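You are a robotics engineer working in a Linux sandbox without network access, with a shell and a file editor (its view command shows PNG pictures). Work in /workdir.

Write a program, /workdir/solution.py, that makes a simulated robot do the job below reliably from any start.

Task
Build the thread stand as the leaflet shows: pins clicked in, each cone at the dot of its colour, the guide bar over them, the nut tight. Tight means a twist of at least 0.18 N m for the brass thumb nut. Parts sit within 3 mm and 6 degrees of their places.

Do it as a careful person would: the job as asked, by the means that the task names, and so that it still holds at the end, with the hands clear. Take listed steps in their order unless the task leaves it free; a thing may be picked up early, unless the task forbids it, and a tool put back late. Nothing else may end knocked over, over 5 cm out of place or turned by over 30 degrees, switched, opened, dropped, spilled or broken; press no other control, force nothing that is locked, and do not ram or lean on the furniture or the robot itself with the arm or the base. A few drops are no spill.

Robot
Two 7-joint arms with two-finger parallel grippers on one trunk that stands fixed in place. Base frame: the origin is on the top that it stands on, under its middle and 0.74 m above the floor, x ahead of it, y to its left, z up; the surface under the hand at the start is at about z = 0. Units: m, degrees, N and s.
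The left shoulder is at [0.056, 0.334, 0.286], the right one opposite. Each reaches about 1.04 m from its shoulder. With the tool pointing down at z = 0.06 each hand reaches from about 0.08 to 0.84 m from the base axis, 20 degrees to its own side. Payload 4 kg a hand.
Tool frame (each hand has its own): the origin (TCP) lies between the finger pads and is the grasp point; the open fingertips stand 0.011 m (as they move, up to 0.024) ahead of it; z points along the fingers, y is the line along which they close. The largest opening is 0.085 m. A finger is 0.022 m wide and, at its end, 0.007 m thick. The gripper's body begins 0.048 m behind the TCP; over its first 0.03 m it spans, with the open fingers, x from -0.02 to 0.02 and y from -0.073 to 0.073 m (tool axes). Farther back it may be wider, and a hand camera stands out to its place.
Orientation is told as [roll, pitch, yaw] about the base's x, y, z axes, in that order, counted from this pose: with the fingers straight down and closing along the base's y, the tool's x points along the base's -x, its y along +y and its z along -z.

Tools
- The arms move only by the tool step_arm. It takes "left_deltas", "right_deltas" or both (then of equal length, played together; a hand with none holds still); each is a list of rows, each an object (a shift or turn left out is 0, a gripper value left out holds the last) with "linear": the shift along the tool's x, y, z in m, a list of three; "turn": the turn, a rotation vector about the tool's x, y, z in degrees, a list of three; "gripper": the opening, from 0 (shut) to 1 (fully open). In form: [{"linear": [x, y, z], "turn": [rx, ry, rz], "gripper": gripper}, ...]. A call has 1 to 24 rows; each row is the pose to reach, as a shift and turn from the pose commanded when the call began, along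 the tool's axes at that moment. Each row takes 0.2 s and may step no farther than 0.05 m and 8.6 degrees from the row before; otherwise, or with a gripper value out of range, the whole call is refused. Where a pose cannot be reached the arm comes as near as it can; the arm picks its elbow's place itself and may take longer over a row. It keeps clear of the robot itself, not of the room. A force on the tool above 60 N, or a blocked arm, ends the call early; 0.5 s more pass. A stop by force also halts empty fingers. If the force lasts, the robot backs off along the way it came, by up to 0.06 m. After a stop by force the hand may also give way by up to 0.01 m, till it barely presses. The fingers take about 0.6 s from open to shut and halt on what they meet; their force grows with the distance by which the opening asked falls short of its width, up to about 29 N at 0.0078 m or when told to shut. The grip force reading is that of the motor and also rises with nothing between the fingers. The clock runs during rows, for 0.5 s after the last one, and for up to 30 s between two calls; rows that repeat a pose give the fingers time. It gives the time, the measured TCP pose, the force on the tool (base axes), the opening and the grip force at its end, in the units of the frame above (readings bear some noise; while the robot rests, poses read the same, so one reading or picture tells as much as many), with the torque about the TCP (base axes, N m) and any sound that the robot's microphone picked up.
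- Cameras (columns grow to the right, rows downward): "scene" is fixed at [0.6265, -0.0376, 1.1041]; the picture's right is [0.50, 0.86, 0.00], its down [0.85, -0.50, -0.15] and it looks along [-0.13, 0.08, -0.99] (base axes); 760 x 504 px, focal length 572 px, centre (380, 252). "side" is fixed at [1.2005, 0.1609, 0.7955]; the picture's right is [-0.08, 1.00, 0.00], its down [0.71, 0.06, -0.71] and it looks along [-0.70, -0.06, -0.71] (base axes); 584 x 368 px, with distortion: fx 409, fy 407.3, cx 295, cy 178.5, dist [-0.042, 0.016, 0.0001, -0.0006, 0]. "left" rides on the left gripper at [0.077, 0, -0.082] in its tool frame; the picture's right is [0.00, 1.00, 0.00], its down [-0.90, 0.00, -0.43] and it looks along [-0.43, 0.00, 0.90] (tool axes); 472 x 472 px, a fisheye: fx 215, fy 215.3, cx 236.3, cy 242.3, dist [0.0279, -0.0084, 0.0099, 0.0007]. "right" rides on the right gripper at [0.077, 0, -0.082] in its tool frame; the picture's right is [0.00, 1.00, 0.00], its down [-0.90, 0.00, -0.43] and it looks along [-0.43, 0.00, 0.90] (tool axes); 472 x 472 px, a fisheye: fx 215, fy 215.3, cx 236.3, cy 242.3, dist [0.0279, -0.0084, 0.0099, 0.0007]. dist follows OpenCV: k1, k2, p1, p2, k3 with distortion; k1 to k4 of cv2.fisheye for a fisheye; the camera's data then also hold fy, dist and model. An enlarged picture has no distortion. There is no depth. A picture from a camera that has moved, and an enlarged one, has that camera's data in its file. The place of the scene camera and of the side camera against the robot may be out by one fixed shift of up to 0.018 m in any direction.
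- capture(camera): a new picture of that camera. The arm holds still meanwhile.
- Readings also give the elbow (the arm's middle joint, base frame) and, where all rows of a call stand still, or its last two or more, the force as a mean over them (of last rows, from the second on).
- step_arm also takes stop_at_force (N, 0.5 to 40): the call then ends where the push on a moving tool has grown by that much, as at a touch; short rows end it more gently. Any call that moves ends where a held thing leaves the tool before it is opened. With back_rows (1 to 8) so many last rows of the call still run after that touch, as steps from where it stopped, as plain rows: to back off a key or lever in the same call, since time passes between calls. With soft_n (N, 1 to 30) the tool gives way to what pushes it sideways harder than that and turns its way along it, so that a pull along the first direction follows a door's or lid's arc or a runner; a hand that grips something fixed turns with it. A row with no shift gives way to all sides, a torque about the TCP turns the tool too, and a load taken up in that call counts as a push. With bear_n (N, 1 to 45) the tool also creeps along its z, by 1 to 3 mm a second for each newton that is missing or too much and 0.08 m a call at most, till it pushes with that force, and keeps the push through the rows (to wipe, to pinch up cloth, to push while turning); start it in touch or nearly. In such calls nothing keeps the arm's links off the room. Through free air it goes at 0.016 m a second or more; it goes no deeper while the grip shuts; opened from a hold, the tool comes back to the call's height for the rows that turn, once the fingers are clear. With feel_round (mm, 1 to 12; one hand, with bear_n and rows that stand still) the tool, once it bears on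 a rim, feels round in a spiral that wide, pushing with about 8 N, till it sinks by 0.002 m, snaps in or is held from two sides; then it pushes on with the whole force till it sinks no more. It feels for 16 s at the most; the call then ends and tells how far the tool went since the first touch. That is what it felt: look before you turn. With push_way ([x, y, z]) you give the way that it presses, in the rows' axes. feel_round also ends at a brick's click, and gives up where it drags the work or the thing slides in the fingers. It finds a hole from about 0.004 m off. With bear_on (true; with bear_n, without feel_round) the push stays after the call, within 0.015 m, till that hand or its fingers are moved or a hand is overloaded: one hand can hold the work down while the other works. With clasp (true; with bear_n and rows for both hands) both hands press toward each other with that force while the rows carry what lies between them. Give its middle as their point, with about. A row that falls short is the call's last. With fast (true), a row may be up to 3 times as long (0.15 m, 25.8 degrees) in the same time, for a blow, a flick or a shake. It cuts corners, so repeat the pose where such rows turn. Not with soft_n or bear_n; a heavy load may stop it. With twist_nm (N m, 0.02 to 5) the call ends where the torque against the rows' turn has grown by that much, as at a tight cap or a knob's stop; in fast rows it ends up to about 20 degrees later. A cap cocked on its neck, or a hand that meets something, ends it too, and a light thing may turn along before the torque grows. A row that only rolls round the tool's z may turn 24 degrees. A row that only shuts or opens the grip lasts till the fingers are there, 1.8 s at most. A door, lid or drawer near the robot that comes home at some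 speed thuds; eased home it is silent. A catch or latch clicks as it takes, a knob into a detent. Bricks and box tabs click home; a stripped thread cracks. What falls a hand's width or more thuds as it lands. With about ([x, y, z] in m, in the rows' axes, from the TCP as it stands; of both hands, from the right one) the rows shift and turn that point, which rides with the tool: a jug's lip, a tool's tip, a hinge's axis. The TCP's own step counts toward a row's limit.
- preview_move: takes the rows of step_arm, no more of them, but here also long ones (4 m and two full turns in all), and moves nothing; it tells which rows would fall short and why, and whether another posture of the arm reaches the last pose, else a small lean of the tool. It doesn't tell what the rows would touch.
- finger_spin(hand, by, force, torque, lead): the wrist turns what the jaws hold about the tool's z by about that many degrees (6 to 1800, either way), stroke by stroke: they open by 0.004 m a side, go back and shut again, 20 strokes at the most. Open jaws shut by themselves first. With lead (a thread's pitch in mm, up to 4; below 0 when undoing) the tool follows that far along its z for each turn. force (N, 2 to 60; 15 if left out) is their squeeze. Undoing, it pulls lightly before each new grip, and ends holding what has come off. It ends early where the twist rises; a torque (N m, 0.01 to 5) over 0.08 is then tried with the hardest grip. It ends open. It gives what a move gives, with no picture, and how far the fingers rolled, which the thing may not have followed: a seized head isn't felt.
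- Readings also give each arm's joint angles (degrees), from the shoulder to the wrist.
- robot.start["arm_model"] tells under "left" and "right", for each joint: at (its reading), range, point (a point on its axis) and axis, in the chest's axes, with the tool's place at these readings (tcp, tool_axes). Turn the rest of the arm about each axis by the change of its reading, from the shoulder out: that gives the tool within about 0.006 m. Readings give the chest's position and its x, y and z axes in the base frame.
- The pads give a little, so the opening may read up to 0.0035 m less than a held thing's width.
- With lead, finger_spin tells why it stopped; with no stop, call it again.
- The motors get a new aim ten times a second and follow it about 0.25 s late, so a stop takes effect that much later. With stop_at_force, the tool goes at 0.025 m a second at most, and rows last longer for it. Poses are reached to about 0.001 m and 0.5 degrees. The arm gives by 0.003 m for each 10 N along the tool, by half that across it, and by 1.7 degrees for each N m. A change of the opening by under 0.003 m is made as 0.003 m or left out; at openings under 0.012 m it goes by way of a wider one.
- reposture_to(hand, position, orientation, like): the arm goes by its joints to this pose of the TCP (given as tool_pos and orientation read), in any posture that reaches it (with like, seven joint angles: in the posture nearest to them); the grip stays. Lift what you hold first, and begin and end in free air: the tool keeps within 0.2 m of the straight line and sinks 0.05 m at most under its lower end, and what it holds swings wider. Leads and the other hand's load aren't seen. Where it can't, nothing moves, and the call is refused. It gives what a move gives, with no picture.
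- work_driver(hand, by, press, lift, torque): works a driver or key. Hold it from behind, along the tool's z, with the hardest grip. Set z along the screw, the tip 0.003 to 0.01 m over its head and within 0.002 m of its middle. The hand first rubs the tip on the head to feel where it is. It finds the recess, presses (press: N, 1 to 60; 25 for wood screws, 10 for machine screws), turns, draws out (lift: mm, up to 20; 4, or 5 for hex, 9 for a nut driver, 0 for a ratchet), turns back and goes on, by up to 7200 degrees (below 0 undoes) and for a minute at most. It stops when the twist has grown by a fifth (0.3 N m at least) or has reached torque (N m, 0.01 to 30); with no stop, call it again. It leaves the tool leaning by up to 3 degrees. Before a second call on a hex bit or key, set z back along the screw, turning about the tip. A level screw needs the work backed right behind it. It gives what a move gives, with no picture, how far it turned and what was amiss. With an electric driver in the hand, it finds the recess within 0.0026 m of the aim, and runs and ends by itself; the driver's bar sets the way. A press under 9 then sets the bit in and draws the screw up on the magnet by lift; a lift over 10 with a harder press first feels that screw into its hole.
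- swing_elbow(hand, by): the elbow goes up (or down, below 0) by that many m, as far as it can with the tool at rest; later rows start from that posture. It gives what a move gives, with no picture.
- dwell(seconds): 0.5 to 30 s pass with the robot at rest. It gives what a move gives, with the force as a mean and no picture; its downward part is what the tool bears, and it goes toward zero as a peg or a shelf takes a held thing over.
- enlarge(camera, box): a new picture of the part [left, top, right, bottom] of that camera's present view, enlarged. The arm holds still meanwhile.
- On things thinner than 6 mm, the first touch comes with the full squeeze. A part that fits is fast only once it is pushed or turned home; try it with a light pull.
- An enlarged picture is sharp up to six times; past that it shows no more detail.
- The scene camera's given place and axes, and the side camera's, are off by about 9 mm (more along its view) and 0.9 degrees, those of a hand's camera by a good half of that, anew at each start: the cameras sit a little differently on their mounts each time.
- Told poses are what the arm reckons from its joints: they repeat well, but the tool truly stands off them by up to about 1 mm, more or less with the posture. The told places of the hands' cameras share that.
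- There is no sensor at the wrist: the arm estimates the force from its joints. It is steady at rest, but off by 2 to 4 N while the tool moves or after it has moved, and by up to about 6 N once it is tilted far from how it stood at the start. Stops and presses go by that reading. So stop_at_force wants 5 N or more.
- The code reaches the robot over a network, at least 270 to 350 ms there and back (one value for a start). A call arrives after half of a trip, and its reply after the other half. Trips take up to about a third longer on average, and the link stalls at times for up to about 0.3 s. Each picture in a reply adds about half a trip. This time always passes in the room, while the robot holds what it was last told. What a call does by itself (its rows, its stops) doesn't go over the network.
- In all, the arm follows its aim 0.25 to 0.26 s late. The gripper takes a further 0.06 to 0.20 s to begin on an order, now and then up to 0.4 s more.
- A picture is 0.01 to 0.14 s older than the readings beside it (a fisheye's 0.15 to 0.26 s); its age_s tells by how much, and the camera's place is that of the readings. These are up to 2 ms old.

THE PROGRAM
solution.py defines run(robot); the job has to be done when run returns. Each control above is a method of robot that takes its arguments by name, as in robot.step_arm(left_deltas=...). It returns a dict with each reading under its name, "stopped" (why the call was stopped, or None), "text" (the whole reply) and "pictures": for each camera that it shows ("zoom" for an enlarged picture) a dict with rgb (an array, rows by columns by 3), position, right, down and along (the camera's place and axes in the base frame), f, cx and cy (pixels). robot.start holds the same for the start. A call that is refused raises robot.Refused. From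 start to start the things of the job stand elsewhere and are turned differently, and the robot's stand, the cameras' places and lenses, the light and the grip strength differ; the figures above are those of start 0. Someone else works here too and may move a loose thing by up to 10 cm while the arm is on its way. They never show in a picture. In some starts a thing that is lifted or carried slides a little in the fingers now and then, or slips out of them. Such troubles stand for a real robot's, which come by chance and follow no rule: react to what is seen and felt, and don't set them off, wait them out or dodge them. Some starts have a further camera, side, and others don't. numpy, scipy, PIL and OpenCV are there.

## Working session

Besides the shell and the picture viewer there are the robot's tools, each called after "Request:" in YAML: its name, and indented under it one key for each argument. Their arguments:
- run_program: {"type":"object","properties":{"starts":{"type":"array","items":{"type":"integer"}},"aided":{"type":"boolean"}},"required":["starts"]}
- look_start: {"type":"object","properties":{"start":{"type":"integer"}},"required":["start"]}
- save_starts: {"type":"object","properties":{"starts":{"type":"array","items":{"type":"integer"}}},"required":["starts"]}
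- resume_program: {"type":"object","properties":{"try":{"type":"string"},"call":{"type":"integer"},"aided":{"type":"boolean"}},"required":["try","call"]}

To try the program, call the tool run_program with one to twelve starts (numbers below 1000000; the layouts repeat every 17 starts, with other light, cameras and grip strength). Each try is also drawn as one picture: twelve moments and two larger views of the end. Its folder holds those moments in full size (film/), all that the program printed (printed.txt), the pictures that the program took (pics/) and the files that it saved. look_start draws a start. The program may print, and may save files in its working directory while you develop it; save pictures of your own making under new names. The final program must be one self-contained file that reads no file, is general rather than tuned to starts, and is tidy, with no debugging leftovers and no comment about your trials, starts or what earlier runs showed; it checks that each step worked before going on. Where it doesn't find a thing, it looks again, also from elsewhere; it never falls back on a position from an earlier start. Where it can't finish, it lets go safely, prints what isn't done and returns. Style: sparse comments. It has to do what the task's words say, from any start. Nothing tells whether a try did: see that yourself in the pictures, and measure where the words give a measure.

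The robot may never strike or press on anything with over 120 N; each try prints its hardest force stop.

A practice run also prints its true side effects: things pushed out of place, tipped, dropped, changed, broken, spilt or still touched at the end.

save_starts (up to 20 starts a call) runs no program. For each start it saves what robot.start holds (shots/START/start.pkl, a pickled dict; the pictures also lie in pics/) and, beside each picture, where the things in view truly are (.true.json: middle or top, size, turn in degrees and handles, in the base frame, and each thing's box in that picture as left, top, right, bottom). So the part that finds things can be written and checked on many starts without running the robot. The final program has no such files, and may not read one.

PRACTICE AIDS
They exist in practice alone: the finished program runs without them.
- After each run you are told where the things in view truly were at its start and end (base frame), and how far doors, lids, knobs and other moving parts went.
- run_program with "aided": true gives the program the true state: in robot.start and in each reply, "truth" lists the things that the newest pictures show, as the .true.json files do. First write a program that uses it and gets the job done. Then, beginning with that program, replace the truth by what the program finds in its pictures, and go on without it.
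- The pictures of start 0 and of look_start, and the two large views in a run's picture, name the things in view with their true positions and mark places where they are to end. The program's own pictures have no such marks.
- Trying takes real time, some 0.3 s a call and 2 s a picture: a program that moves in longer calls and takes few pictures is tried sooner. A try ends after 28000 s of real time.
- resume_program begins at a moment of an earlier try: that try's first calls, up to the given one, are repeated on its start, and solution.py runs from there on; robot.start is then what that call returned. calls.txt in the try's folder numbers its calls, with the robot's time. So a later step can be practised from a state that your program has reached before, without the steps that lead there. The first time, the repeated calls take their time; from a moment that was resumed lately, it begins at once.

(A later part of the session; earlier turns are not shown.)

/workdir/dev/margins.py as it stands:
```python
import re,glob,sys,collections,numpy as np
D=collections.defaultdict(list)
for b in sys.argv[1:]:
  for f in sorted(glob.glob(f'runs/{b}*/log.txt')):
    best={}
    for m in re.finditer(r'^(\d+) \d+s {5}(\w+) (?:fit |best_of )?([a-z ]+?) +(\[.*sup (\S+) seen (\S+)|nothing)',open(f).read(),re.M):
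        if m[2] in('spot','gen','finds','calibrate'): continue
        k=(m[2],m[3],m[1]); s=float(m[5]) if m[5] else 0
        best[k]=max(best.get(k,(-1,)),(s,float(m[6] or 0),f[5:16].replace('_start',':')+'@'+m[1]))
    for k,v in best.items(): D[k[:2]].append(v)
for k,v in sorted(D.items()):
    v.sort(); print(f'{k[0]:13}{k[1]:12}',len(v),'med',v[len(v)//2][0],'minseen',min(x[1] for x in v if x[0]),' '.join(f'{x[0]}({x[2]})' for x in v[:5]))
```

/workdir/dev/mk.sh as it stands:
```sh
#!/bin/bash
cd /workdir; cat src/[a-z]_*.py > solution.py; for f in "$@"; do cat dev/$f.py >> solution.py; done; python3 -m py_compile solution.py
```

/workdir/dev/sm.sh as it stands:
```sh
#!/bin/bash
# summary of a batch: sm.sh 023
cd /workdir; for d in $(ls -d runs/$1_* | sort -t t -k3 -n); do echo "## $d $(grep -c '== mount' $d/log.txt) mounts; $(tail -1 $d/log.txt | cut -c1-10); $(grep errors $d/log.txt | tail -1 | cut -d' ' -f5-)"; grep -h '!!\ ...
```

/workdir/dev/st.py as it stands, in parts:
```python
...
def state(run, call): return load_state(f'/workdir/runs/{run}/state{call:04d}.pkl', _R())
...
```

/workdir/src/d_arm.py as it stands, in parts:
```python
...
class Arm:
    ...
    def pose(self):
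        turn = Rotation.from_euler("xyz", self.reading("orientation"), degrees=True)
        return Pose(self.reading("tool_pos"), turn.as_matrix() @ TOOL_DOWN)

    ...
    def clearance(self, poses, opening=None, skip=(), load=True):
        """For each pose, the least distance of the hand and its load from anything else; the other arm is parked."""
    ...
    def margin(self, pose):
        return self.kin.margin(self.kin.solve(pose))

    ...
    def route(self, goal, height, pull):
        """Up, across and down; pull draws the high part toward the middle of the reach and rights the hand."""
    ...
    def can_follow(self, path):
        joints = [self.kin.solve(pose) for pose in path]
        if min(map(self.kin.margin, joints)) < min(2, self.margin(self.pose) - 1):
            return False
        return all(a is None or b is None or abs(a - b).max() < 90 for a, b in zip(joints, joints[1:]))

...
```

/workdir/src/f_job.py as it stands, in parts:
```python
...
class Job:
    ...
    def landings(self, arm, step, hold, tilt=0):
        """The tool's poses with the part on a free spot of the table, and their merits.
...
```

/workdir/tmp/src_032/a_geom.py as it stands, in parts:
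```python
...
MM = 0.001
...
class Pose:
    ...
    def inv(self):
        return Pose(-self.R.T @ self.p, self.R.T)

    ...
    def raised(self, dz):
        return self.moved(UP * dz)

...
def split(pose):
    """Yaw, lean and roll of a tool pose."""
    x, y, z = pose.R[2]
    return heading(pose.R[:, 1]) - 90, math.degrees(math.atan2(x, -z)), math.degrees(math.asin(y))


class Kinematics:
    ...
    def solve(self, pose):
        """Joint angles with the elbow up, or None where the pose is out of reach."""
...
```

```bash
cd /workdir && cat > tmp/s4.py <<'EOF'
exec(open('dev/st.py').read())
job=state('036_start50',193); step=job.steps[0]; th=step.thing; cell=job.cell; arm=job.arm
arm.shunned=[]
print(arm.pose.p, split(arm.pose), arm.kin.solve(arm.pose), arm.margin(arm.pose))
poses,merits=job.landings(arm,step,th.local.inv(),0)
order=np.argsort(-merits)[:6]
for i in order:
    goal=poses[i].raised(0.045)
    ok=[]
    for pull in (0,.05,.1,.15,.2):
      for h in (0.2,0.25,0.29,0.33,0.39,.45):
        path=arm.route(goal,h,pull)
        if arm.can_follow(path): ok.append((pull,h,round(arm.clearance(path).min()/MM)))
    print(round(merits[i],1),(goal.p/MM).round(),np.round(split(goal)),ok)
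EOF
python3 tmp/s4.py
```

```text
[0.62 0.15 0.06] (-185.72283750996112, 50.50004283158146, -0.06360780280012253) [  57.67   63.46    0.     70.89   72.85   47.34 -117.76] 27.149261126680415
151.4 [481. 288.  85.] [-240.  -54.   -0.] [(0.05, 0.2, 20), (0.1, 0.2, 19), (0.1, 0.25, 20), (0.1, 0.29, 21), (0.15, 0.2, 18), (0.15, 0.25, 18), (0.15, 0.29, 19), (0.15, 0.33, 20), (0.15, 0.39, 20), (0.2, 0.2, 10), (0.2, 0.25, 17), (0.2, 0.29, 18), (0.2, 0.33, 18), (0.2, 0.39, 19)]
151.3 [373.   5.  85.] [-30. -54.  -0.] [(0, 0.2, 18), (0, 0.25, 18), (0, 0.29, 18), (0, 0.33, 18), (0.05, 0.2, 20), (0.05, 0.25, 20), (0.05, 0.29, 19), (0.05, 0.33, 19), (0.05, 0.39, 19), (0.1, 0.2, 20), (0.1, 0.25, 20), (0.1, 0.29, 21), (0.15, 0.2, 18), (0.15, 0.25, 19), (0.15, 0.29, 19), (0.15, 0.33, 19), (0.15, 0.39, 20), (0.2, 0.2, 3), (0.2, 0.25, 16), (0.2, 0.29, 18), (0.2, 0.33, 18), (0.2, 0.39, 19)]
147.2 [348.  10.  85.] [-60. -54.  -0.] [(0, 0.2, 18), (0, 0.25, 18), (0, 0.29, 18), (0.05, 0.2, 20), (0.05, 0.25, 20), (0.05, 0.29, 19), (0.05, 0.33, 19), (0.1, 0.2, 20), (0.1, 0.25, 20), (0.1, 0.29, 21), (0.15, 0.2, 18), (0.15, 0.25, 19), (0.15, 0.29, 19), (0.15, 0.33, 19), (0.15, 0.39, 20), (0.2, 0.2, 10), (0.2, 0.25, 17), (0.2, 0.29, 18)]
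146.2 [492. 269.  85.] [  0. -54.  -0.] [(0.1, 0.2, 20), (0.1, 0.25, 20), (0.1, 0.29, 21), (0.15, 0.2, 18), (0.15, 0.25, 19), (0.15, 0.29, 19), (0.15, 0.33, 19), (0.15, 0.39, 20), (0.2, 0.2, 10), (0.2, 0.25, 17), (0.2, 0.29, 18), (0.2, 0.33, 18), (0.2, 0.39, 19)]
146.0 [643. 125.  85.] [-30. -54.  -0.] [(0.1, 0.2, 20), (0.1, 0.25, 20), (0.1, 0.29, 21), (0.15, 0.2, 18), (0.15, 0.25, 19), (0.15, 0.29, 19), (0.15, 0.33, 19), (0.15, 0.39, 20), (0.2, 0.2, 10), (0.2, 0.25, 17), (0.2, 0.29, 18), (0.2, 0.33, 18), (0.2, 0.39, 19)]
146.0 [361. 138.  85.] [-240.  -54.   -0.] [(0, 0.2, 18), (0, 0.25, 18), (0, 0.29, 18), (0.05, 0.2, 20), (0.05, 0.25, 20), (0.05, 0.29, 19), (0.05, 0.33, 19), (0.1, 0.2, 19), (0.1, 0.25, 20), (0.1, 0.29, 21), (0.15, 0.2, 18), (0.15, 0.25, 19), (0.15, 0.29, 19), (0.15, 0.33, 19), (0.15, 0.39, 20), (0.2, 0.2, 10), (0.2, 0.25, 17), (0.2, 0.29, 18), (0.2, 0.33, 18), (0.2, 0.39, 19)]
```

```bash
cd /workdir && cp -r src tmp/src_037 && dev/mk.sh debug && echo ok && cat dev/debug.py | head -120
```

```text
ok


# ---- development only ----
import json, time, traceback, sys, functools
np.set_printoptions(precision=2, suppress=True, linewidth=200)
LOG = open('log.txt', 'w', buffering=1)
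CALLS = [0]; CELL = [None]; DEPTH = [0]
def note(*what):
    print(CALLS[0], f"{CELL[0].reply['time_s']:.0f}s" if CELL[0] else '', *[round(float(w), 3) if isinstance(w, float) else w for w in what], file=LOG)
_call = Cell.call
TRUTH = {}
def call(self, name, **k):
    CALLS[0] += 1; CELL[0] = self
    r = _call(self, name, **k)
    if 'left_tool_pos' in r:
        h = k.get('hand') or ('left' if 'left_deltas' in k else 'right')
        ex = [l.replace('the force on the tool changed by as much as was asked', 'FORCE')[:130].split('; the commanded')[0] for l in r['text'].split('\n') if not l.startswith(('time_s', 'left_', 'right_', 'chest', 'truth')) and 'joints allow' not in l]
        print('  c', CALLS[0], name[:9], h[0], len(k.get(h + '_deltas', [])), {a: b for a, b in k.items() if 'deltas' not in a and a not in ('hand', 'like', 'position', 'orientation', 'push_way')} or '',
              r[h + '_tool_pos'], r[h + '_orientation'], 'F', r[h + '_contact_force'], 'Tz', r[h + '_ft_torque'][2], 'o', r[h + '_opening'], round(r[h + '_finger_force']),
              'q', *[round(q) for q in r[h + '_joint angles']], ex or '', file=LOG)
    return r
Cell.call = call
def show(view, things, name, others=()):
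    im = np.ascontiguousarray(view.picture['rgb'][..., ::-1]).copy()
    for part, pose in things:
        e = part.edges_from(pose.inv()(view.camera.p)); P = pose(e[:, :3]); fr = view.free(P, Thing(part, pose), others)
        for u in view.project(P[fr]): cv2.circle(im, (int((u[0] - .5) * 16), int((u[1] - .5) * 16)), 9, (0, 255, 0), -1, cv2.LINE_AA, 4)
    cv2.imwrite(f'v{CALLS[0]:03d}_{name}.jpg', im)
def _vision(name):
    f = getattr(View, name)
    def g(self, part, first, *a, **k):
        DEPTH[0] += 1
        try: r = f(self, part, first, *a, **k)
        finally: DEPTH[0] -= 1
        if not DEPTH[0]:
            who = sys._getframe(1).f_code.co_name
            if who in ('<genexpr>', 'support'): who = 'gen'
            fits = r if isinstance(r, list) else [r]
            was = first[0] if isinstance(first, list) else first
            for x in fits[:1 if who != 'spot' else 4]:
                d = (x.pose.p - was.p) / MM if isinstance(was, Pose) else x.pose.p / MM if who == 'spot' else (x.pose.p - np.array(was)) / MM
                note('   ', who, name, part.name, d, turn_of(x.pose.R @ was.R.T) if isinstance(was, Pose) else round(x.pose.yaw, 1), 'sup', round(x.support, 2), 'seen', round(x.seen, 2))
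            if not fits: note('   ', who, name, part.name, 'nothing')
            if who != 'gen': show(self, [(part, x.pose) for x in fits[:1]], who + '_' + name[:3] + '_' + part.name[:4])
        return r
    setattr(View, name, g)
for _n in ('fit', 'best_of'): _vision(_n)
_match = Cell.match
def match(self, view, part, guess, *a, **k):
    DEPTH[0] += 1
    try: r = _match(self, view, part, guess, *a, **k)
    finally: DEPTH[0] -= 1
    who = sys._getframe(1).f_code.co_name
    for x in r[:1 if who != 'spot' else 4]:
        note('   ', who, part.name, x.pose.p / MM if who == 'spot' else (x.pose.p - guess.p) / MM, 'tilt', round(x.pose.tilt), 'dz', round((x.seen_at.p[2] - x.pose.p[2]) / MM, 1), 'sup', round(float(x.support), 2), 'seen', round(float(x.seen), 2), x.colour or '')
    if not r: note('   ', who, part.name, 'lying' if guess.lying else '', 'nothing')
    if who != 'spot' or (view.tool and r): show(view, [(part, x.pose) for x in r[:1 if who != 'spot' else 4]], who + '_' + part.name[:4] + 'L' * guess.lying)
    return r
Cell.match = match
def _step(cls, name):
    f = getattr(cls, name)
    def g(self, *a, **k):
        what = [str(x) if isinstance(x, Step) else str(x) if isinstance(x, Thing) else x.hand if isinstance(x, Arm) else '' for x in a]
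        if name in ('mount', 'seek', 'shove', 'click', 'recover', 'calibrate', 'put_down', 'leave'): note('==' if name == 'mount' else '->', name, *what)
        try: r = f(self, *a, **k)
        except Trouble as t:
            if not getattr(t, 'told', 0): note('!! TROUBLE in', name, t); t.told = 1
            raise
        if name == 'plan' and not r[0]: note('  no plan')
        elif name == 'plan': note('  plan', r[0].hand, np.round(split(a[0].thing.pose * r[1])), 'hold', np.round(split(r[1])), r[1].p / MM, a[0].thing.pose.p / MM)
        if name == 'gauge' and r > 0.003: note('  SLID', r / MM)
        if name == 'twist': note('  twist', r)
        if name == 'seen_in_seat' and a[0].thing.part is BAR:
            true = self.cell.base.pose * Pose(SOCKET + UP * (SHOULDER - WAYS[MAST].entry))
            note('  errors', (true.inv()(a[0].thing.pose(BAR.middle / 2)) - BAR.middle / 2) / MM, wrap(a[0].thing.pose.yaw - true.yaw))
        if name == 'seen_in_seat' and a[0].thing.part is NUT: note('  nut height', (a[0].thing.pose.p[2] - a[0].seat.p[2]) / MM)
        if name == 'seen_in_seat' and not r: note('  UNSEEN')
        if name == 'enter': note('  entered', (a[0].thing.pose.p - a[0].seat.p) / MM, round(a[0].thing.pose.tilt, 1), 'F', self.arm.reading('contact_force'))
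        if name == 'calibrate': note('  calibrated', a[0].correction[:3] / MM, np.degrees(a[0].correction[3:]), self.base.pose.p / MM, self.base.pose.yaw, set(self.dot_votes))
        if name in ('survey', 'seek'):
            for t in (self.things if name == 'survey' else a[:1]): note('  at', t, t.pose.p / MM, round(t.pose.yaw), 'tilt', round(t.pose.tilt))
        return r
    setattr(cls, name, g)
for _n in ('mount', 'shove', 'plan', 'fetch', 'bring', 'enter', 'click', 'tighten', 'inspect', 'withdraw', 'recover', 'build', 'put_down', 'leave', 'gauge', 'twist', 'seen_in_seat', 'seat_part'):
    if hasattr(Job, _n): _step(Job, _n)
for _n in ('survey', 'seek', 'calibrate'): _step(Cell, _n)

import pickle, types, io, os
_m = types.ModuleType(__name__); _m.__dict__.update(globals()); 
PARTS = {k: v for k, v in globals().items() if isinstance(v, Part)}
CLASSES = {k: v for k, v in globals().items() if isinstance(v, type) and v.__module__ == __name__}
class _P(pickle.Pickler):
    def persistent_id(self, o):
        if isinstance(o, Part): return ('part', next(k for k, v in PARTS.items() if v is o))
        if isinstance(o, type) and o.__module__ == __name__: return ('class', o.__name__)
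        if o is CELL[0].robot: return ('robot', 0)
        if isinstance(o, Way) and o in WAYS.values(): return ('way', next(k for k, v in PARTS.items() if WAYS.get(v) is o))
def save_state(job):
    with open(f'state{CALLS[0]:04d}.pkl', 'wb') as f: _P(f).dump(job)
def load_state(path, robot):
    class U(pickle.Unpickler):
        def persistent_load(self, p): return robot if p[0] == 'robot' else PARTS[p[1]] if p[0] == 'part' else WAYS[PARTS[p[1]]] if p[0] == 'way' else CLASSES[p[1]]
    job = U(open(path, 'rb')).load(); CELL[0] = job.cell; CALLS[0] = int(path[-8:-4]); return job
def _saving(name):
    f = getattr(Job, name)
    def g(self, *a, **k):
        try: save_state(self)
        except Exception as e: note('state not saved', repr(e))
        return f(self, *a, **k)
    setattr(Job, name, g)
_saving('mount'); _saving('recover')
_play = Arm.play
PATHS = open('paths.jsonl', 'w', buffering=1)
def play(self, poses, opening=None, **k):
    print(json.dumps([CALLS[0] + 1, self.hand, max(self.opening, opening or 0), self.reading('elbow').tolist(), [[*p.p.round(4), *turn_of(p.R).round(2)] for p in poses]]), file=PATHS)
    return _play(self, poses, opening, **k)
Arm.play = play
```

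Request:
run_program:
  starts: [57,58,59,60,61,62,63,64,65,66,67,68]

```text
start 57: the program ran to its end; ended at 880 s after 355 calls; force stops 0; side effects: none; picture: runs/038_start57/film.png
truly, at the start (base frame, m): thread stand base middle [0.485, 0.149, 0.024], turned 129.0 degrees; cone holder middle [0.671, 0.247, 0.025], turned -25.0 degrees; red thread cone middle [0.777, 0.444, 0.053], turned 160.0 degrees; cone holder middle [0.618, 0.493, 0.025], turned 4.0 degrees; yellow thread cone middle [0.487, 0.403, 0.053], turned 73.0 degrees; cone holder middle [0.83, 0.332, 0.025], turned 12.0 degrees; blue thread cone middle [0.563, 0.267, 0.053], turned 61.0 degrees; square mast middle [0.356, -0.091, 0.127], turned 37.0 degrees; thread guide bar middle [0.259, 0.071, 0.019], turned 65.0 degrees; spool pin middle [0.239, -0.18, 0.051], turned 37.0 degrees; spool pin middle [0.276, -0.151, 0.051], turned 37.0 degrees; spool pin middle [0.314, -0.123, 0.051], turned 37.0 degrees; brass thumb nut middle [0.442, -0.01, 0.008], turned -6.0 degrees; thread stand leaflet middle [0.356, 0.523, 0.133], turned 47.0 degrees; black thread cone middle [0.612, 0.35, 0.053], turned 45.0 degrees; pin block middle [0.299, -0.134, 0.013], turned 37.0 degrees
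truly, at the end (base frame, m): thread stand base middle [0.485, 0.149, 0.024], turned 129.0 degrees; cone holder middle [0.549, 0.1, 0.045], turned -158.0 degrees; red thread cone middle [0.549, 0.1, 0.078], turned -151.0 degrees; cone holder middle [0.5, 0.161, 0.045], turned 112.0 degrees; yellow thread cone middle [0.5, 0.162, 0.078], turned -59.0 degrees; cone holder middle [0.451, 0.221, 0.045], turned -125.0 degrees; blue thread cone middle [0.451, 0.221, 0.078], turned 131.0 degrees; square mast middle [0.45, 0.12, 0.143], turned -142.0 degrees; thread guide bar middle [0.474, 0.138, 0.25], turned 127.0 degrees; spool pin middle [0.548, 0.1, 0.051], turned -131.0 degrees; spool pin middle [0.5, 0.161, 0.051], turned -91.0 degrees; spool pin middle [0.451, 0.221, 0.051], turned 170.0 degrees; brass thumb nut middle [0.45, 0.121, 0.263], turned -175.0 degrees; thread stand leaflet middle [0.356, 0.523, 0.133], turned 47.0 degrees
Trouble with the blue cone: the blue cone slipped out of the fingers.

start 58: the program ran to its end; ended at 863 s after 342 calls; force stops 0; side effects: none; picture: runs/038_start58/film.png
truly, at the start (base frame, m): thread stand base middle [0.343, 0.129, 0.024], turned 142.0 degrees; cone holder middle [0.574, 0.17, 0.025], turned 13.0 degrees; red thread cone middle [0.571, 0.475, 0.053], turned 113.0 degrees; cone holder middle [0.701, 0.476, 0.025], turned 37.0 degrees; yellow thread cone middle [0.523, 0.374, 0.053], turned 121.0 degrees; cone holder middle [0.798, 0.333, 0.025], turned -32.0 degrees; blue thread cone middle [0.453, 0.239, 0.053], turned 72.0 degrees; square mast middle [0.334, -0.076, 0.127], turned 43.0 degrees; thread guide bar middle [0.195, -0.011, 0.019], turned 30.0 degrees; spool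 pin middle [0.226, -0.175, 0.051], turned 43.0 degrees; spool pin middle [0.26, -0.143, 0.051], turned 43.0 degrees; spool pin middle [0.295, -0.111, 0.051], turned 43.0 degrees; brass thumb nut middle [0.487, 0.041, 0.008], turned 46.0 degrees; thread stand leaflet middle [0.304, 0.55, 0.133], turned 43.0 degrees; pin block middle [0.281, -0.124, 0.013], turned 43.0 degrees; wooden rest middle [0.199, -0.018, 0.007], turned 30.0 degrees
truly, at the end (base frame, m): thread stand base middle [0.343, 0.129, 0.024], turned 142.0 degrees; cone holder middle [0.416, 0.096, 0.045], turned -20.0 degrees; red thread cone middle [0.416, 0.095, 0.078], turned 115.0 degrees; cone holder middle [0.294, 0.192, 0.045], turned 19.0 degrees; yellow thread cone middle [0.355, 0.144, 0.078], turned -78.0 degrees; cone holder middle [0.355, 0.143, 0.045], turned 31.0 degrees; blue thread cone middle [0.293, 0.192, 0.078], turned 133.0 degrees; square mast middle [0.314, 0.093, 0.143], turned -128.0 degrees; thread guide bar middle [0.333, 0.117, 0.25], turned 142.0 degrees; spool pin middle [0.416, 0.095, 0.051], turned 93.0 degrees; spool pin middle [0.354, 0.144, 0.051], turned -64.0 degrees; spool pin middle [0.293, 0.192, 0.052], turned -179.0 degrees; brass thumb nut middle [0.314, 0.093, 0.262], turned -131.0 degrees; thread stand leaflet middle [0.304, 0.55, 0.133], turned 43.0 degrees

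start 59: the program ran to its end; ended at 865 s after 340 calls; force stops 0; side effects: none; picture: runs/038_start59/film.png
truly, at the start (base frame, m): thread stand base middle [0.363, 0.103, 0.024], turned -45.0 degrees; cone holder middle [0.692, 0.162, 0.025], turned 7.0 degrees; red thread cone middle [0.72, 0.298, 0.053], turned 18.0 degrees; cone holder middle [0.39, 0.272, 0.025], turned 31.0 degrees; yellow thread cone middle [0.481, 0.219, 0.053], turned -100.0 degrees; cone holder middle [0.565, 0.375, 0.025], turned 65.0 degrees; blue thread cone middle [0.583, 0.147, 0.053], turned -139.0 degrees; square mast middle [0.372, -0.085, 0.127], turned 53.0 degrees; thread guide bar middle [0.148, -0.013, 0.019], turned 37.0 degrees; spool pin middle [0.284, -0.203, 0.051], turned 53.0 degrees; spool pin middle [0.312, -0.165, 0.051], turned 53.0 degrees; spool pin middle [0.34, -0.128, 0.051], turned 53.0 degrees; brass thumb nut middle [0.517, -0.015, 0.008], turned 26.0 degrees; black thread cone middle [0.612, 0.279, 0.053], turned 45.0 degrees; pin block middle [0.329, -0.143, 0.013], turned 53.0 degrees; thread stand leaflet middle [0.368, 0.511, 0.133], turned 41.0 degrees
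truly, at the end (base frame, m): thread stand base middle [0.363, 0.103, 0.024], turned -45.0 degrees; cone holder middle [0.295, 0.145, 0.045], turned 131.0 degrees; red thread cone middle [0.296, 0.144, 0.078], turned 111.0 degrees; cone holder middle [0.405, 0.034, 0.045], turned 45.0 degrees; yellow thread cone middle [0.35, 0.09, 0.078], turned -145.0 degrees; cone holder middle [0.349, 0.089, 0.045], turned 0.0 degrees; blue thread cone middle [0.405, 0.034, 0.078], turned 95.0 degrees; square mast middle [0.396, 0.135, 0.143], turned 43.0 degrees; thread guide bar middle [0.374, 0.115, 0.25], turned -48.0 degrees; spool pin middle [0.295, 0.145, 0.051], turned 52.0 degrees; spool pin middle [0.35, 0.09, 0.051], turned 94.0 degrees; spool pin middle [0.404, 0.034, 0.051], turned 74.0 degrees; brass thumb nut middle [0.396, 0.135, 0.262], turned 42.0 degrees; thread stand leaflet middle [0.368, 0.511, 0.133], turned 41.0 degrees
Trouble with the pin: the pin slipped out of the fingers.

start 60: the program ran to its end; ended at 811 s after 317 calls; force stops 0; side effects: none; picture: runs/038_start60/film.png
truly, at the start (base frame, m): thread stand base middle [0.398, 0.223, 0.024], turned -63.0 degrees; cone holder middle [0.545, 0.07, 0.025], turned -19.0 degrees; red thread cone middle [0.758, 0.435, 0.053], turned 50.0 degrees; cone holder middle [0.595, 0.156, 0.025], turned -8.0 degrees; yellow thread cone middle [0.585, 0.444, 0.053], turned 149.0 degrees; cone holder middle [0.781, 0.308, 0.025], turned -15.0 degrees; blue thread cone middle [0.555, 0.285, 0.053], turned -38.0 degrees; square mast middle [0.339, -0.048, 0.127], turned 37.0 degrees; thread guide bar middle [0.194, 0.079, 0.019], turned 53.0 degrees; spool pin middle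 [0.222, -0.136, 0.051], turned 37.0 degrees; spool pin middle [0.259, -0.108, 0.051], turned 37.0 degrees; spool pin middle [0.297, -0.08, 0.051], turned 37.0 degrees; brass thumb nut middle [0.51, -0.001, 0.008], turned -35.0 degrees; thread stand leaflet middle [0.36, 0.58, 0.133], turned 39.0 degrees; black thread cone middle [0.612, 0.35, 0.053], turned 45.0 degrees; pin block middle [0.282, -0.091, 0.013], turned 37.0 degrees
truly, at the end (base frame, m): thread stand base middle [0.398, 0.223, 0.024], turned -63.0 degrees; cone holder middle [0.381, 0.215, 0.045], turned -162.0 degrees; red thread cone middle [0.345, 0.284, 0.078], turned -94.0 degrees; cone holder middle [0.345, 0.284, 0.045], turned -32.0 degrees; yellow thread cone middle [0.38, 0.214, 0.078], turned -174.0 degrees; cone holder middle [0.416, 0.145, 0.045], turned 54.0 degrees; blue thread cone middle [0.417, 0.145, 0.078], turned -161.0 degrees; square mast middle [0.438, 0.244, 0.143], turned 26.0 degrees; thread guide bar middle [0.41, 0.231, 0.25], turned -65.0 degrees; spool pin middle [0.346, 0.284, 0.051], turned 147.0 degrees; spool pin middle [0.381, 0.215, 0.051], turned 177.0 degrees; spool pin middle [0.416, 0.145, 0.051], turned -144.0 degrees; brass thumb nut middle [0.437, 0.243, 0.263], turned -37.0 degrees; thread stand leaflet middle [0.36, 0.58, 0.133], turned 39.0 degrees

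start 61: the program ran to its end; ended at 878 s after 348 calls; force stops 0; side effects: none; picture: runs/038_start61/film.png
truly, at the start (base frame, m): thread stand base middle [0.374, 0.206, 0.024], turned 108.0 degrees; cone holder middle [0.687, 0.266, 0.025], turned -63.0 degrees; red thread cone middle [0.688, 0.479, 0.053], turned -152.0 degrees; cone holder middle [0.518, 0.05, 0.025], turned -36.0 degrees; yellow thread cone middle [0.529, 0.409, 0.053], turned -102.0 degrees; cone holder middle [0.789, 0.45, 0.025], turned -36.0 degrees; blue thread cone middle [0.602, 0.221, 0.053], turned 62.0 degrees; square mast middle [0.345, -0.056, 0.127], turned 63.0 degrees; thread guide bar middle [0.129, 0.11, 0.019], turned 58.0 degrees; spool pin middle [0.277, -0.187, 0.051], turned 63.0 degrees; spool pin middle [0.299, -0.145, 0.051], turned 63.0 degrees; spool pin middle [0.321, -0.103, 0.051], turned 63.0 degrees; brass thumb nut middle [0.444, 0.014, 0.008], turned 25.0 degrees; black thread cone middle [0.612, 0.35, 0.053], turned 45.0 degrees; pin block middle [0.312, -0.12, 0.013], turned 63.0 degrees; thread stand leaflet middle [0.339, 0.557, 0.133], turned 42.0 degrees
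truly, at the end (base frame, m): thread stand base middle [0.374, 0.206, 0.024], turned 108.0 degrees; cone holder middle [0.392, 0.212, 0.045], turned -114.0 degrees; red thread cone middle [0.416, 0.138, 0.078], turned 176.0 degrees; cone holder middle [0.417, 0.138, 0.045], turned -169.0 degrees; yellow thread cone middle [0.393, 0.211, 0.078], turned -14.0 degrees; cone holder middle [0.368, 0.286, 0.045], turned 50.0 degrees; blue thread cone middle [0.368, 0.285, 0.078], turned 110.0 degrees; square mast middle [0.331, 0.191, 0.143], turned -163.0 degrees; thread guide bar middle [0.36, 0.2, 0.25], turned 106.0 degrees; spool pin middle [0.417, 0.138, 0.051], turned 48.0 degrees; spool pin middle [0.392, 0.212, 0.051], turned 149.0 degrees; spool pin middle [0.368, 0.286, 0.051], turned -158.0 degrees; brass thumb nut middle [0.331, 0.191, 0.263], turned -160.0 degrees; thread stand leaflet middle [0.339, 0.557, 0.133], turned 42.0 degrees
Trouble with the blue cone: the blue cone is not between the fingers.

start 62: the program ran to its end; ended at 945 s after 381 calls; force stops 0; side effects: none; picture: runs/038_start62/film.png
truly, at the start (base frame, m): thread stand base middle [0.362, 0.141, 0.024], turned 41.0 degrees; cone holder middle [0.268, 0.24, 0.025], turned -13.0 degrees; red thread cone middle [0.564, 0.49, 0.053], turned -37.0 degrees; cone holder middle [0.489, 0.066, 0.025], turned 178.0 degrees; yellow thread cone middle [0.462, 0.419, 0.053], turned 4.0 degrees; cone holder middle [0.684, 0.402, 0.025], turned 114.0 degrees; blue thread cone middle [0.558, 0.214, 0.053], turned 13.0 degrees; square mast middle [0.302, -0.089, 0.127], turned 33.0 degrees; thread guide bar middle [0.116, -0.041, 0.019], turned 45.0 degrees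; spool pin middle [0.178, -0.169, 0.051], turned 33.0 degrees; spool pin middle [0.218, -0.144, 0.051], turned 33.0 degrees; spool pin middle [0.257, -0.118, 0.051], turned 33.0 degrees; brass thumb nut middle [0.396, 0.013, 0.008], turned -126.0 degrees; black thread cone middle [0.541, 0.35, 0.053], turned 45.0 degrees; thread stand leaflet middle [0.32, 0.548, 0.133], turned 47.0 degrees; pin block middle [0.241, -0.128, 0.013], turned 33.0 degrees
truly, at the end (base frame, m): thread stand base middle [0.362, 0.141, 0.024], turned 41.0 degrees; cone holder middle [0.433, 0.178, 0.045], turned -17.0 degrees; red thread cone middle [0.317, 0.074, 0.078], turned 116.0 degrees; cone holder middle [0.317, 0.075, 0.045], turned 39.0 degrees; yellow thread cone middle [0.375, 0.125, 0.078], turned 147.0 degrees; cone holder middle [0.375, 0.126, 0.045], turned -24.0 degrees; blue thread cone middle [0.432, 0.177, 0.078], turned 34.0 degrees; square mast middle [0.332, 0.175, 0.143], turned 130.0 degrees; thread guide bar middle [0.351, 0.151, 0.25], turned 39.0 degrees; spool pin middle [0.316, 0.075, 0.051], turned 142.0 degrees; spool pin middle [0.375, 0.126, 0.051], turned 81.0 degrees; spool pin middle [0.433, 0.178, 0.051], turned -19.0 degrees; brass thumb nut middle [0.332, 0.174, 0.263], turned -42.0 degrees; thread stand leaflet middle [0.32, 0.548, 0.133], turned 47.0 degrees
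Trouble with the red cone: the red cone slipped out of the fingers.
Trouble with the yellow cone: the yellow cone slipped out of the fingers.
Trouble with the nut: the left arm has no clear route.

start 63: the program ran to its end; ended at 847 s after 332 calls; force stops 0; side effects: none; picture: runs/038_start63/film.png
truly, at the start (base frame, m): thread stand base middle [0.399, 0.164, 0.024], turned 52.0 degrees; cone holder middle [0.564, 0.107, 0.025], turned -21.0 degrees; red thread cone middle [0.743, 0.487, 0.053], turned -156.0 degrees; cone holder middle [0.275, 0.307, 0.025], turned -48.0 degrees; yellow thread cone middle [0.459, 0.412, 0.053], turned -69.0 degrees; cone holder middle [0.682, 0.28, 0.025], turned -18.0 degrees; blue thread cone middle [0.631, 0.162, 0.053], turned 129.0 degrees; square mast middle [0.339, -0.098, 0.127], turned 34.0 degrees; thread guide bar middle [0.164, 0.059, 0.019], turned 47.0 degrees; spool pin middle [0.217, -0.18, 0.051], turned 34.0 degrees; spool pin middle [0.256, -0.154, 0.051], turned 34.0 degrees; spool pin middle [0.295, -0.127, 0.051], turned 34.0 degrees; brass thumb nut middle [0.516, 0.016, 0.008], turned 66.0 degrees; black thread cone middle [0.612, 0.35, 0.053], turned 45.0 degrees; pin block middle [0.279, -0.138, 0.013], turned 34.0 degrees; thread stand leaflet middle [0.319, 0.564, 0.133], turned 45.0 degrees
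truly, at the end (base frame, m): thread stand base middle [0.399, 0.164, 0.024], turned 52.0 degrees; cone holder middle [0.463, 0.214, 0.045], turned -109.0 degrees; red thread cone middle [0.368, 0.091, 0.078], turned -84.0 degrees; cone holder middle [0.367, 0.091, 0.045], turned -36.0 degrees; yellow thread cone middle [0.416, 0.152, 0.078], turned -59.0 degrees; cone holder middle [0.415, 0.153, 0.045], turned -167.0 degrees; blue thread cone middle [0.463, 0.214, 0.078], turned 141.0 degrees; square mast middle [0.363, 0.193, 0.143], turned 140.0 degrees; thread guide bar middle [0.386, 0.173, 0.25], turned 50.0 degrees; spool pin middle [0.366, 0.091, 0.051], turned -88.0 degrees; spool pin middle [0.414, 0.153, 0.051], turned 92.0 degrees; spool pin middle [0.463, 0.214, 0.051], turned 130.0 degrees; brass thumb nut middle [0.364, 0.192, 0.262], turned 180.0 degrees; thread stand leaflet middle [0.319, 0.564, 0.133], turned 45.0 degrees

start 64: the program ran to its end; ended at 915 s after 348 calls; force stops 0; side effects: none; picture: runs/038_start64/film.png
truly, at the start (base frame, m): thread stand base middle [0.411, 0.148, 0.024], turned 45.0 degrees; cone holder middle [0.274, 0.221, 0.025], turned -65.0 degrees; red thread cone middle [0.708, 0.53, 0.053], turned -59.0 degrees; cone holder middle [0.698, 0.409, 0.025], turned 146.0 degrees; yellow thread cone middle [0.488, 0.361, 0.053], turned -73.0 degrees; cone holder middle [0.682, 0.255, 0.025], turned -42.0 degrees; blue thread cone middle [0.56, 0.281, 0.053], turned -62.0 degrees; square mast middle [0.307, -0.067, 0.127], turned 61.0 degrees; thread guide bar middle [0.133, 0.125, 0.019], turned 13.0 degrees; spool pin middle [0.236, -0.195, 0.051], turned 61.0 degrees; spool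 pin middle [0.259, -0.154, 0.051], turned 61.0 degrees; spool pin middle [0.282, -0.113, 0.051], turned 61.0 degrees; brass thumb nut middle [0.519, 0.08, 0.008], turned -27.0 degrees; black thread cone middle [0.612, 0.35, 0.053], turned 45.0 degrees; thread stand leaflet middle [0.355, 0.541, 0.133], turned 50.0 degrees; pin block middle [0.273, -0.13, 0.013], turned 61.0 degrees
truly, at the end (base frame, m): thread stand base middle [0.411, 0.148, 0.024], turned 45.0 degrees; cone holder middle [0.369, 0.079, 0.045], turned -101.0 degrees; red thread cone middle [0.37, 0.079, 0.078], turned 46.0 degrees; cone holder middle [0.479, 0.189, 0.045], turned 111.0 degrees; yellow thread cone middle [0.424, 0.134, 0.078], turned 72.0 degrees; cone holder middle [0.424, 0.134, 0.045], turned 3.0 degrees; blue thread cone middle [0.48, 0.189, 0.078], turned -18.0 degrees; square mast middle [0.378, 0.18, 0.143], turned 133.0 degrees; thread guide bar middle [0.4, 0.159, 0.25], turned 45.0 degrees; spool pin middle [0.369, 0.079, 0.051], turned 125.0 degrees; spool pin middle [0.424, 0.134, 0.051], turned 85.0 degrees; spool pin middle [0.479, 0.19, 0.051], turned -14.0 degrees; brass thumb nut middle [0.379, 0.18, 0.262], turned 62.0 degrees; thread stand leaflet middle [0.355, 0.541, 0.133], turned 50.0 degrees

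start 65: the program ran to its end; ended at 812 s after 319 calls; force stops 0; side effects: none; picture: runs/038_start65/film.png
truly, at the start (base frame, m): thread stand base middle [0.335, 0.125, 0.024], turned -36.0 degrees; cone holder middle [0.369, 0.274, 0.025], turned 138.0 degrees; red thread cone middle [0.664, 0.448, 0.053], turned -11.0 degrees; cone holder middle [0.729, 0.261, 0.025], turned 141.0 degrees; yellow thread cone middle [0.529, 0.398, 0.053], turned 16.0 degrees; cone holder middle [0.784, 0.383, 0.025], turned 155.0 degrees; blue thread cone middle [0.52, 0.279, 0.053], turned 48.0 degrees; square mast middle [0.328, -0.068, 0.127], turned 60.0 degrees; thread guide bar middle [0.184, -0.042, 0.019], turned 43.0 degrees; spool pin middle [0.253, -0.195, 0.051], turned 60.0 degrees; spool pin middle [0.277, -0.154, 0.051], turned 60.0 degrees; spool pin middle [0.301, -0.114, 0.051], turned 60.0 degrees; brass thumb nut middle [0.449, -0.052, 0.008], turned 43.0 degrees; black thread cone middle [0.612, 0.35, 0.053], turned 45.0 degrees; thread stand leaflet middle [0.339, 0.568, 0.133], turned 38.0 degrees; pin block middle [0.291, -0.13, 0.013], turned 60.0 degrees
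truly, at the end (base frame, m): thread stand base middle [0.335, 0.125, 0.024], turned -36.0 degrees; cone holder middle [0.261, 0.155, 0.045], turned 102.0 degrees; red thread cone middle [0.261, 0.155, 0.078], turned -27.0 degrees; cone holder middle [0.324, 0.109, 0.045], turned -155.0 degrees; yellow thread cone middle [0.324, 0.11, 0.078], turned 20.0 degrees; cone holder middle [0.388, 0.064, 0.045], turned -1.0 degrees; blue thread cone middle [0.387, 0.063, 0.078], turned 12.0 degrees; square mast middle [0.362, 0.162, 0.143], turned 54.0 degrees; thread guide bar middle [0.344, 0.138, 0.25], turned -37.0 degrees; spool pin middle [0.261, 0.155, 0.051], turned 44.0 degrees; spool pin middle [0.324, 0.109, 0.051], turned -96.0 degrees; spool pin middle [0.387, 0.064, 0.051], turned 104.0 degrees; brass thumb nut middle [0.362, 0.162, 0.262], turned 91.0 degrees; thread stand leaflet middle [0.339, 0.568, 0.133], turned 38.0 degrees

start 66: the program ran to its end; ended at 805 s after 314 calls; force stops 0; side effects: none; picture: runs/038_start66/film.png
truly, at the start (base frame, m): thread stand base middle [0.384, 0.2, 0.024], turned -72.0 degrees; cone holder middle [0.465, 0.008, 0.025], turned 119.0 degrees; red thread cone middle [0.724, 0.428, 0.053], turned -23.0 degrees; cone holder middle [0.788, 0.328, 0.025], turned -106.0 degrees; yellow thread cone middle [0.439, 0.384, 0.053], turned 171.0 degrees; cone holder middle [0.609, 0.463, 0.025], turned -40.0 degrees; blue thread cone middle [0.581, 0.239, 0.053], turned 21.0 degrees; square mast middle [0.381, -0.069, 0.127], turned 55.0 degrees; thread guide bar middle [0.191, -0.032, 0.019], turned 65.0 degrees; spool pin middle [0.296, -0.188, 0.051], turned 55.0 degrees; spool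 pin middle [0.323, -0.15, 0.051], turned 55.0 degrees; spool pin middle [0.351, -0.112, 0.051], turned 55.0 degrees; brass thumb nut middle [0.566, 0.072, 0.008], turned 141.0 degrees; thread stand leaflet middle [0.287, 0.509, 0.133], turned 40.0 degrees; black thread cone middle [0.612, 0.35, 0.053], turned 45.0 degrees; pin block middle [0.34, -0.127, 0.013], turned 55.0 degrees
truly, at the end (base frame, m): thread stand base middle [0.384, 0.2, 0.024], turned -72.0 degrees; cone holder middle [0.341, 0.268, 0.045], turned -133.0 degrees; red thread cone middle [0.342, 0.268, 0.078], turned 85.0 degrees; cone holder middle [0.366, 0.194, 0.045], turned 0.0 degrees; yellow thread cone middle [0.366, 0.193, 0.078], turned 179.0 degrees; cone holder middle [0.39, 0.12, 0.045], turned 67.0 degrees; blue thread cone middle [0.389, 0.12, 0.078], turned -92.0 degrees; square mast middle [0.426, 0.214, 0.143], turned 18.0 degrees; thread guide bar middle [0.396, 0.205, 0.25], turned -74.0 degrees; spool pin middle [0.342, 0.269, 0.052], turned 88.0 degrees; spool pin middle [0.365, 0.194, 0.051], turned 68.0 degrees; spool pin middle [0.389, 0.12, 0.051], turned 67.0 degrees; brass thumb nut middle [0.425, 0.213, 0.263], turned 131.0 degrees; thread stand leaflet middle [0.287, 0.509, 0.133], turned 40.0 degrees

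start 67: the program ran to its end; ended at 882 s after 335 calls; force stops 0; side effects: none; picture: runs/038_start67/film.png
truly, at the start (base frame, m): thread stand base middle [0.519, 0.063, 0.024], turned 132.0 degrees; cone holder middle [0.748, 0.2, 0.025], turned -109.0 degrees; red thread cone middle [0.597, 0.427, 0.053], turned -180.0 degrees; cone holder middle [0.786, 0.361, 0.025], turned -128.0 degrees; yellow thread cone middle [0.554, 0.34, 0.053], turned -49.0 degrees; cone holder middle [0.428, 0.317, 0.025], turned -174.0 degrees; blue thread cone middle [0.612, 0.244, 0.053], turned -138.0 degrees; square mast middle [0.377, -0.101, 0.127], turned 32.0 degrees; thread guide bar middle [0.237, 0.053, 0.019], turned 38.0 degrees; spool pin middle [0.252, -0.178, 0.051], turned 32.0 degrees; spool pin middle [0.292, -0.154, 0.051], turned 32.0 degrees; spool pin middle [0.332, -0.129, 0.051], turned 32.0 degrees; brass thumb nut middle [0.489, -0.063, 0.008], turned 98.0 degrees; black thread cone middle [0.647, 0.315, 0.053], turned 45.0 degrees; pin block middle [0.316, -0.139, 0.013], turned 32.0 degrees; thread stand leaflet middle [0.387, 0.535, 0.133], turned 53.0 degrees
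truly, at the end (base frame, m): thread stand base middle [0.519, 0.063, 0.024], turned 132.0 degrees; cone holder middle [0.534, 0.076, 0.045], turned 23.0 degrees; red thread cone middle [0.586, 0.017, 0.078], turned 152.0 degrees; cone holder middle [0.482, 0.134, 0.045], turned 104.0 degrees; yellow thread cone middle [0.533, 0.075, 0.078], turned 123.0 degrees; cone holder middle [0.586, 0.018, 0.045], turned -84.0 degrees; blue thread cone middle [0.483, 0.134, 0.078], turned -46.0 degrees; square mast middle [0.485, 0.033, 0.143], turned -138.0 degrees; thread guide bar middle [0.508, 0.052, 0.25], turned 131.0 degrees; spool pin middle [0.586, 0.018, 0.051], turned -128.0 degrees; spool pin middle [0.534, 0.076, 0.051], turned -88.0 degrees; spool pin middle [0.482, 0.134, 0.051], turned -168.0 degrees; brass thumb nut middle [0.485, 0.033, 0.262], turned -45.0 degrees; thread stand leaflet middle [0.387, 0.535, 0.133], turned 53.0 degrees

start 68: the program ran to its end; ended at 884 s after 342 calls; force stops 0; side effects: none; picture: runs/038_start68/film.png
truly, at the start (base frame, m): thread stand base middle [0.371, 0.191, 0.024], turned 160.0 degrees; cone holder middle [0.467, -0.033, 0.025], turned -41.0 degrees; red thread cone middle [0.694, 0.425, 0.053], turned 64.0 degrees; cone holder middle [0.687, 0.234, 0.025], turned 174.0 degrees; yellow thread cone middle [0.424, 0.378, 0.053], turned 50.0 degrees; cone holder middle [0.791, 0.291, 0.025], turned 64.0 degrees; blue thread cone middle [0.536, 0.278, 0.053], turned 39.0 degrees; square mast middle [0.363, -0.12, 0.127], turned 40.0 degrees; thread guide bar middle [0.224, -0.007, 0.019], turned 55.0 degrees; spool pin middle [0.25, -0.215, 0.051], turned 40.0 degrees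; spool pin middle [0.286, -0.185, 0.051], turned 40.0 degrees; spool pin middle [0.322, -0.154, 0.051], turned 40.0 degrees; brass thumb nut middle [0.414, -0.073, 0.008], turned -39.0 degrees; black thread cone middle [0.612, 0.35, 0.053], turned 45.0 degrees; thread stand leaflet middle [0.345, 0.538, 0.133], turned 42.0 degrees; pin block middle [0.308, -0.167, 0.013], turned 40.0 degrees
truly, at the end (base frame, m): thread stand base middle [0.371, 0.191, 0.024], turned 160.0 degrees; cone holder middle [0.452, 0.183, 0.045], turned -122.0 degrees; red thread cone middle [0.452, 0.182, 0.078], turned 84.0 degrees; cone holder middle [0.378, 0.209, 0.045], turned 54.0 degrees; yellow thread cone middle [0.378, 0.208, 0.078], turned 51.0 degrees; cone holder middle [0.305, 0.234, 0.045], turned 164.0 degrees; blue thread cone middle [0.305, 0.235, 0.078], turned 179.0 degrees; square mast middle [0.356, 0.148, 0.143], turned -111.0 degrees; thread guide bar middle [0.367, 0.176, 0.25], turned 157.0 degrees; spool pin middle [0.451, 0.182, 0.051], turned -100.0 degrees; spool pin middle [0.378, 0.209, 0.051], turned 100.0 degrees; spool pin middle [0.304, 0.235, 0.051], turned 142.0 degrees; brass thumb nut middle [0.356, 0.148, 0.262], turned 164.0 degrees; thread stand leaflet middle [0.345, 0.538, 0.133], turned 42.0 degrees
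Trouble with the cone holder: the cone holder is not between the fingers.
```

```bash
cd /workdir && dev/sm.sh 038 200; python3 dev/margins.py 038 | tail -30
```

```text
## runs/038_start57 12 mounts;   c 355 re; errors [-0.59 -0.49 -0.46] -1.969
 c 243 step_arm l 21 [0.5622, 0.2664, 0.1898] [0.0, 0.2, 40.0] F [0.5, 0.2, -0.4] Tz -0.47 o 0.0 20 ['stopped in row 4 (left hand): the held thing left the tool']
243 504s !! TROUBLE in bring the blue cone slipped out of the fingers
245 507s -> seek blue cone 
301 614s SLID 8.064
## runs/038_start58 12 mounts;   c 342 re; errors [ 1.14 -0.26 -0.04] -0.244
252 524s SLID 3.188
## runs/038_start59 12 mounts;   c 340 re; errors [-0.77  0.47 -0.07] -2.459
 c 37 step_arm l 24 [0.2833, 0.1305, 0.2242] [0.0, 0.0, -169.9] F [-0.6, -0.3, 0.7] Tz 0.0 o 0.0 3 ['heard: thud']
37 122s !! TROUBLE in bring the pin slipped out of the fingers
39 125s -> seek pin 
## runs/038_start60 12 mounts;   c 317 re; errors [-0.21 -0.51 -0.54] -1.838
## runs/038_start61 12 mounts;   c 348 re; errors [-0.42 -1.01 -0.77] -2.119
90 215s SLID 10.487
223 477s !! TROUBLE in fetch the blue cone is not between the fingers
227 484s -> seek blue cone
## runs/038_start62 12 mounts;   c 381 re; errors [-0.   -0.41  0.49] -2.099
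160 348s -> calibrate right
 c 218 step_arm l 24 [0.5332, 0.4338, 0.2311] [-0.3, -0.3, 87.9] F [0.1, -0.7, -0.2] Tz 0.19 o 0.0 29 ['heard: thud', 'stopped in row 10 (left hand): the held thing left the tool']
218 468s !! TROUBLE in bring the red cone slipped out of the fingers
220 472s -> seek red cone 
 c 251 step_arm l 22 [0.443, 0.3712, 0.1273] [0.0, -0.3, 82.0] F [-0.6, 0.7, 0.3] Tz 0.12 o 0.0 2 ['stopped in row 5 (left hand): the held thing left the tool']
251 537s !! TROUBLE in bring the yellow cone slipped out of the fingers
253 541s -> seek yellow cone 
349 713s !! TROUBLE in bring the left arm has no clear route
## runs/038_start63 12 mounts;   c 332 re; errors [-1.12 -0.36 -0.27] -2.209
## runs/038_start64 12 mounts;   c 348 re; errors [ 0.2  -0.38  0.17] -0.225
102 242s -> calibrate right
## runs/038_start65 12 mounts;   c 319 re; errors [-0.3  -0.56 -0.14] -0.74
## runs/038_start66 12 mounts;   c 314 re; errors [ 0.01 -1.56 -0.7 ] -1.53
39 117s SLID 4.335
## runs/038_start67 12 mounts;   c 335 re; errors [ 0.97  0.58 -0.38] -1.467
## runs/038_start68 12 mounts;   c 342 re; errors [-0.53 -0.24 -0.33] -2.9
116 259s !! TROUBLE in fetch the cone holder is not between the fingers
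120 266s -> seek cone holder
302 637s -> seek nut
fetch        cone         40 med 0.88 minseen 0.82 0.05(038:61@223) 0.51(038:63@208) 0.61(038:63@185) 0.79(038:67@196) 0.8(038:60@174)
fetch        cone holder  37 med 0.89 minseen 0.73 0.06(038:68@116) 0.65(038:65@113) 0.69(038:63@113) 0.71(038:58@139) 0.78(038:61@160)
fetch        guide bar    12 med 0.97 minseen 0.4 0.96(038:64@287) 0.96(038:60@259) 0.96(038:66@249) 0.96(038:67@270) 0.97(038:59@284)
fetch        mast         12 med 0.91 minseen 0.5 0.84(038:63@249) 0.86(038:66@229) 0.87(038:59@265) 0.88(038:65@239) 0.89(038:64@262)
fetch        nut          12 med 0.95 minseen 0.9 0.8(038:63@299) 0.89(038:66@271) 0.9(038:59@306) 0.91(038:57@320) 0.92(038:67@294)
fetch        pin          36 med 0.86 minseen 0.6 0.73(038:58@96) 0.73(038:61@84) 0.73(038:63@85) 0.78(038:61@59) 0.78(038:64@34)
fit_base     base         302 med 0.93 minseen 0.07 0.3(038:61@344) 0.64(038:57@349) 0.68(038:60@142) 0.69(038:68@338) 0.7(038:65@73)
gauge        cone         36 med 0.86 minseen 0.81 0.71(038:60@201) 0.72(038:63@190) 0.72(038:62@232) 0.72(038:64@226) 0.72(038:62@264)
gauge        cone holder  36 med 0.81 minseen 0.58 0.69(038:65@117) 0.7(038:63@119) 0.75(038:68@160) 0.75(038:68@181) 0.76(038:58@123)
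gauge        guide bar    12 med 0.94 minseen 0.37 0.89(038:62@327) 0.9(038:64@291) 0.91(038:60@265) 0.91(038:63@281) 0.92(038:65@263)
gauge        mast         15 med 0.92 minseen 0.51 0.88(038:61@258) 0.88(038:63@254) 0.88(038:61@269) 0.88(038:68@265) 0.91(038:67@257)
gauge        nut          12 med 0.92 minseen 0.83 0.79(038:67@299) 0.83(038:58@306) 0.9(038:59@310) 0.9(038:61@320) 0.9(038:60@287)
gauge        pin          38 med 0.79 minseen 0.71 0.66(038:66@39) 0.7(038:68@72) 0.7(038:63@90) 0.72(038:62@94) 0.72(038:65@66)
refind       cone         41 med 0.97 minseen 0.88 0(038:61@227) 0.9(038:65@175) 0.91(038:65@194) 0.91(038:60@215) 0.94(038:60@193)
refind       cone holder  38 med 0.87 minseen 0.77 0(038:68@120) 0.79(038:59@126) 0.79(038:68@150) 0.8(038:60@104) 0.81(038:58@159)
refind       guide bar    12 med 0.97 minseen 0.77 0.92(038:65@256) 0.93(038:58@276) 0.94(038:62@320) 0.95(038:59@281) 0.95(038:61@289)
refind       nut          13 med 0.99 minseen 0.9 0(038:68@302) 0.98(038:59@303) 0.98(038:66@268) 0.99(038:60@280) 0.99(038:58@298)
refind       pin          1 med 0.65 minseen 1.0 0.65(038:59@45)
refind       pin block    48 med 0.94 minseen 0.57 0.76(038:68@87) 0.8(038:62@82) 0.8(038:64@78) 0.85(038:68@63) 0.86(038:63@81)
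seen_in_seat cone         36 med 0.95 minseen 0.88 0.76(038:63@200) 0.8(038:63@222) 0.83(038:62@294) 0.87(038:58@219) 0.87(038:61@197)
seen_in_seat cone holder  36 med 0.87 minseen 0.56 0.72(038:65@128) 0.76(038:65@148) 0.76(038:68@192) 0.79(038:63@130) 0.82(038:67@172)
seen_in_seat guide bar    28 med 0.97 minseen 0.64 0.9(038:60@277) 0.92(038:58@295) 0.93(038:68@339) 0.94(038:64@304) 0.94(038:67@324)
seen_in_seat mast         12 med 0.88 minseen 0.48 0.77(038:63@272) 0.83(038:59@279) 0.84(038:62@318) 0.85(038:61@286) 0.87(038:66@243)
seen_in_seat nut          24 med 0.97 minseen 0.9 0.85(038:65@306) 0.9(038:61@343) 0.91(038:60@310) 0.95(038:58@329) 0.95(038:63@327)
seen_in_seat pin          36 med 0.92 minseen 0.69 0.69(038:65@79) 0.82(038:62@79) 0.84(038:63@106) 0.84(038:60@100) 0.84(038:63@77)
sight        mast         12 med 0.87 minseen 0.5 0.82(038:59@262) 0.82(038:66@226) 0.85(038:67@238) 0.86(038:64@259) 0.86(038:65@236)
sight        pin          36 med 0.95 minseen 0.67 0.87(038:61@56) 0.89(038:66@54) 0.9(038:67@29) 0.91(038:61@32) 0.91(038:64@79)
survey_host  mast         12 med 0.91 minseen 0.24 0.8(038:62@329) 0.85(038:68@287) 0.87(038:66@256) 0.87(038:61@298) 0.89(038:58@286)
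survey_host  pin          36 med 0.97 minseen 0.65 0.88(038:68@162) 0.92(038:66@153) 0.92(038:65@119) 0.93(038:67@116) 0.93(038:68@183)
survey_host  stud         12 med 0.67 minseen 0.92 0.59(038:63@306) 0.59(038:67@301) 0.63(038:64@321) 0.63(038:68@316) 0.66(038:59@312)
```

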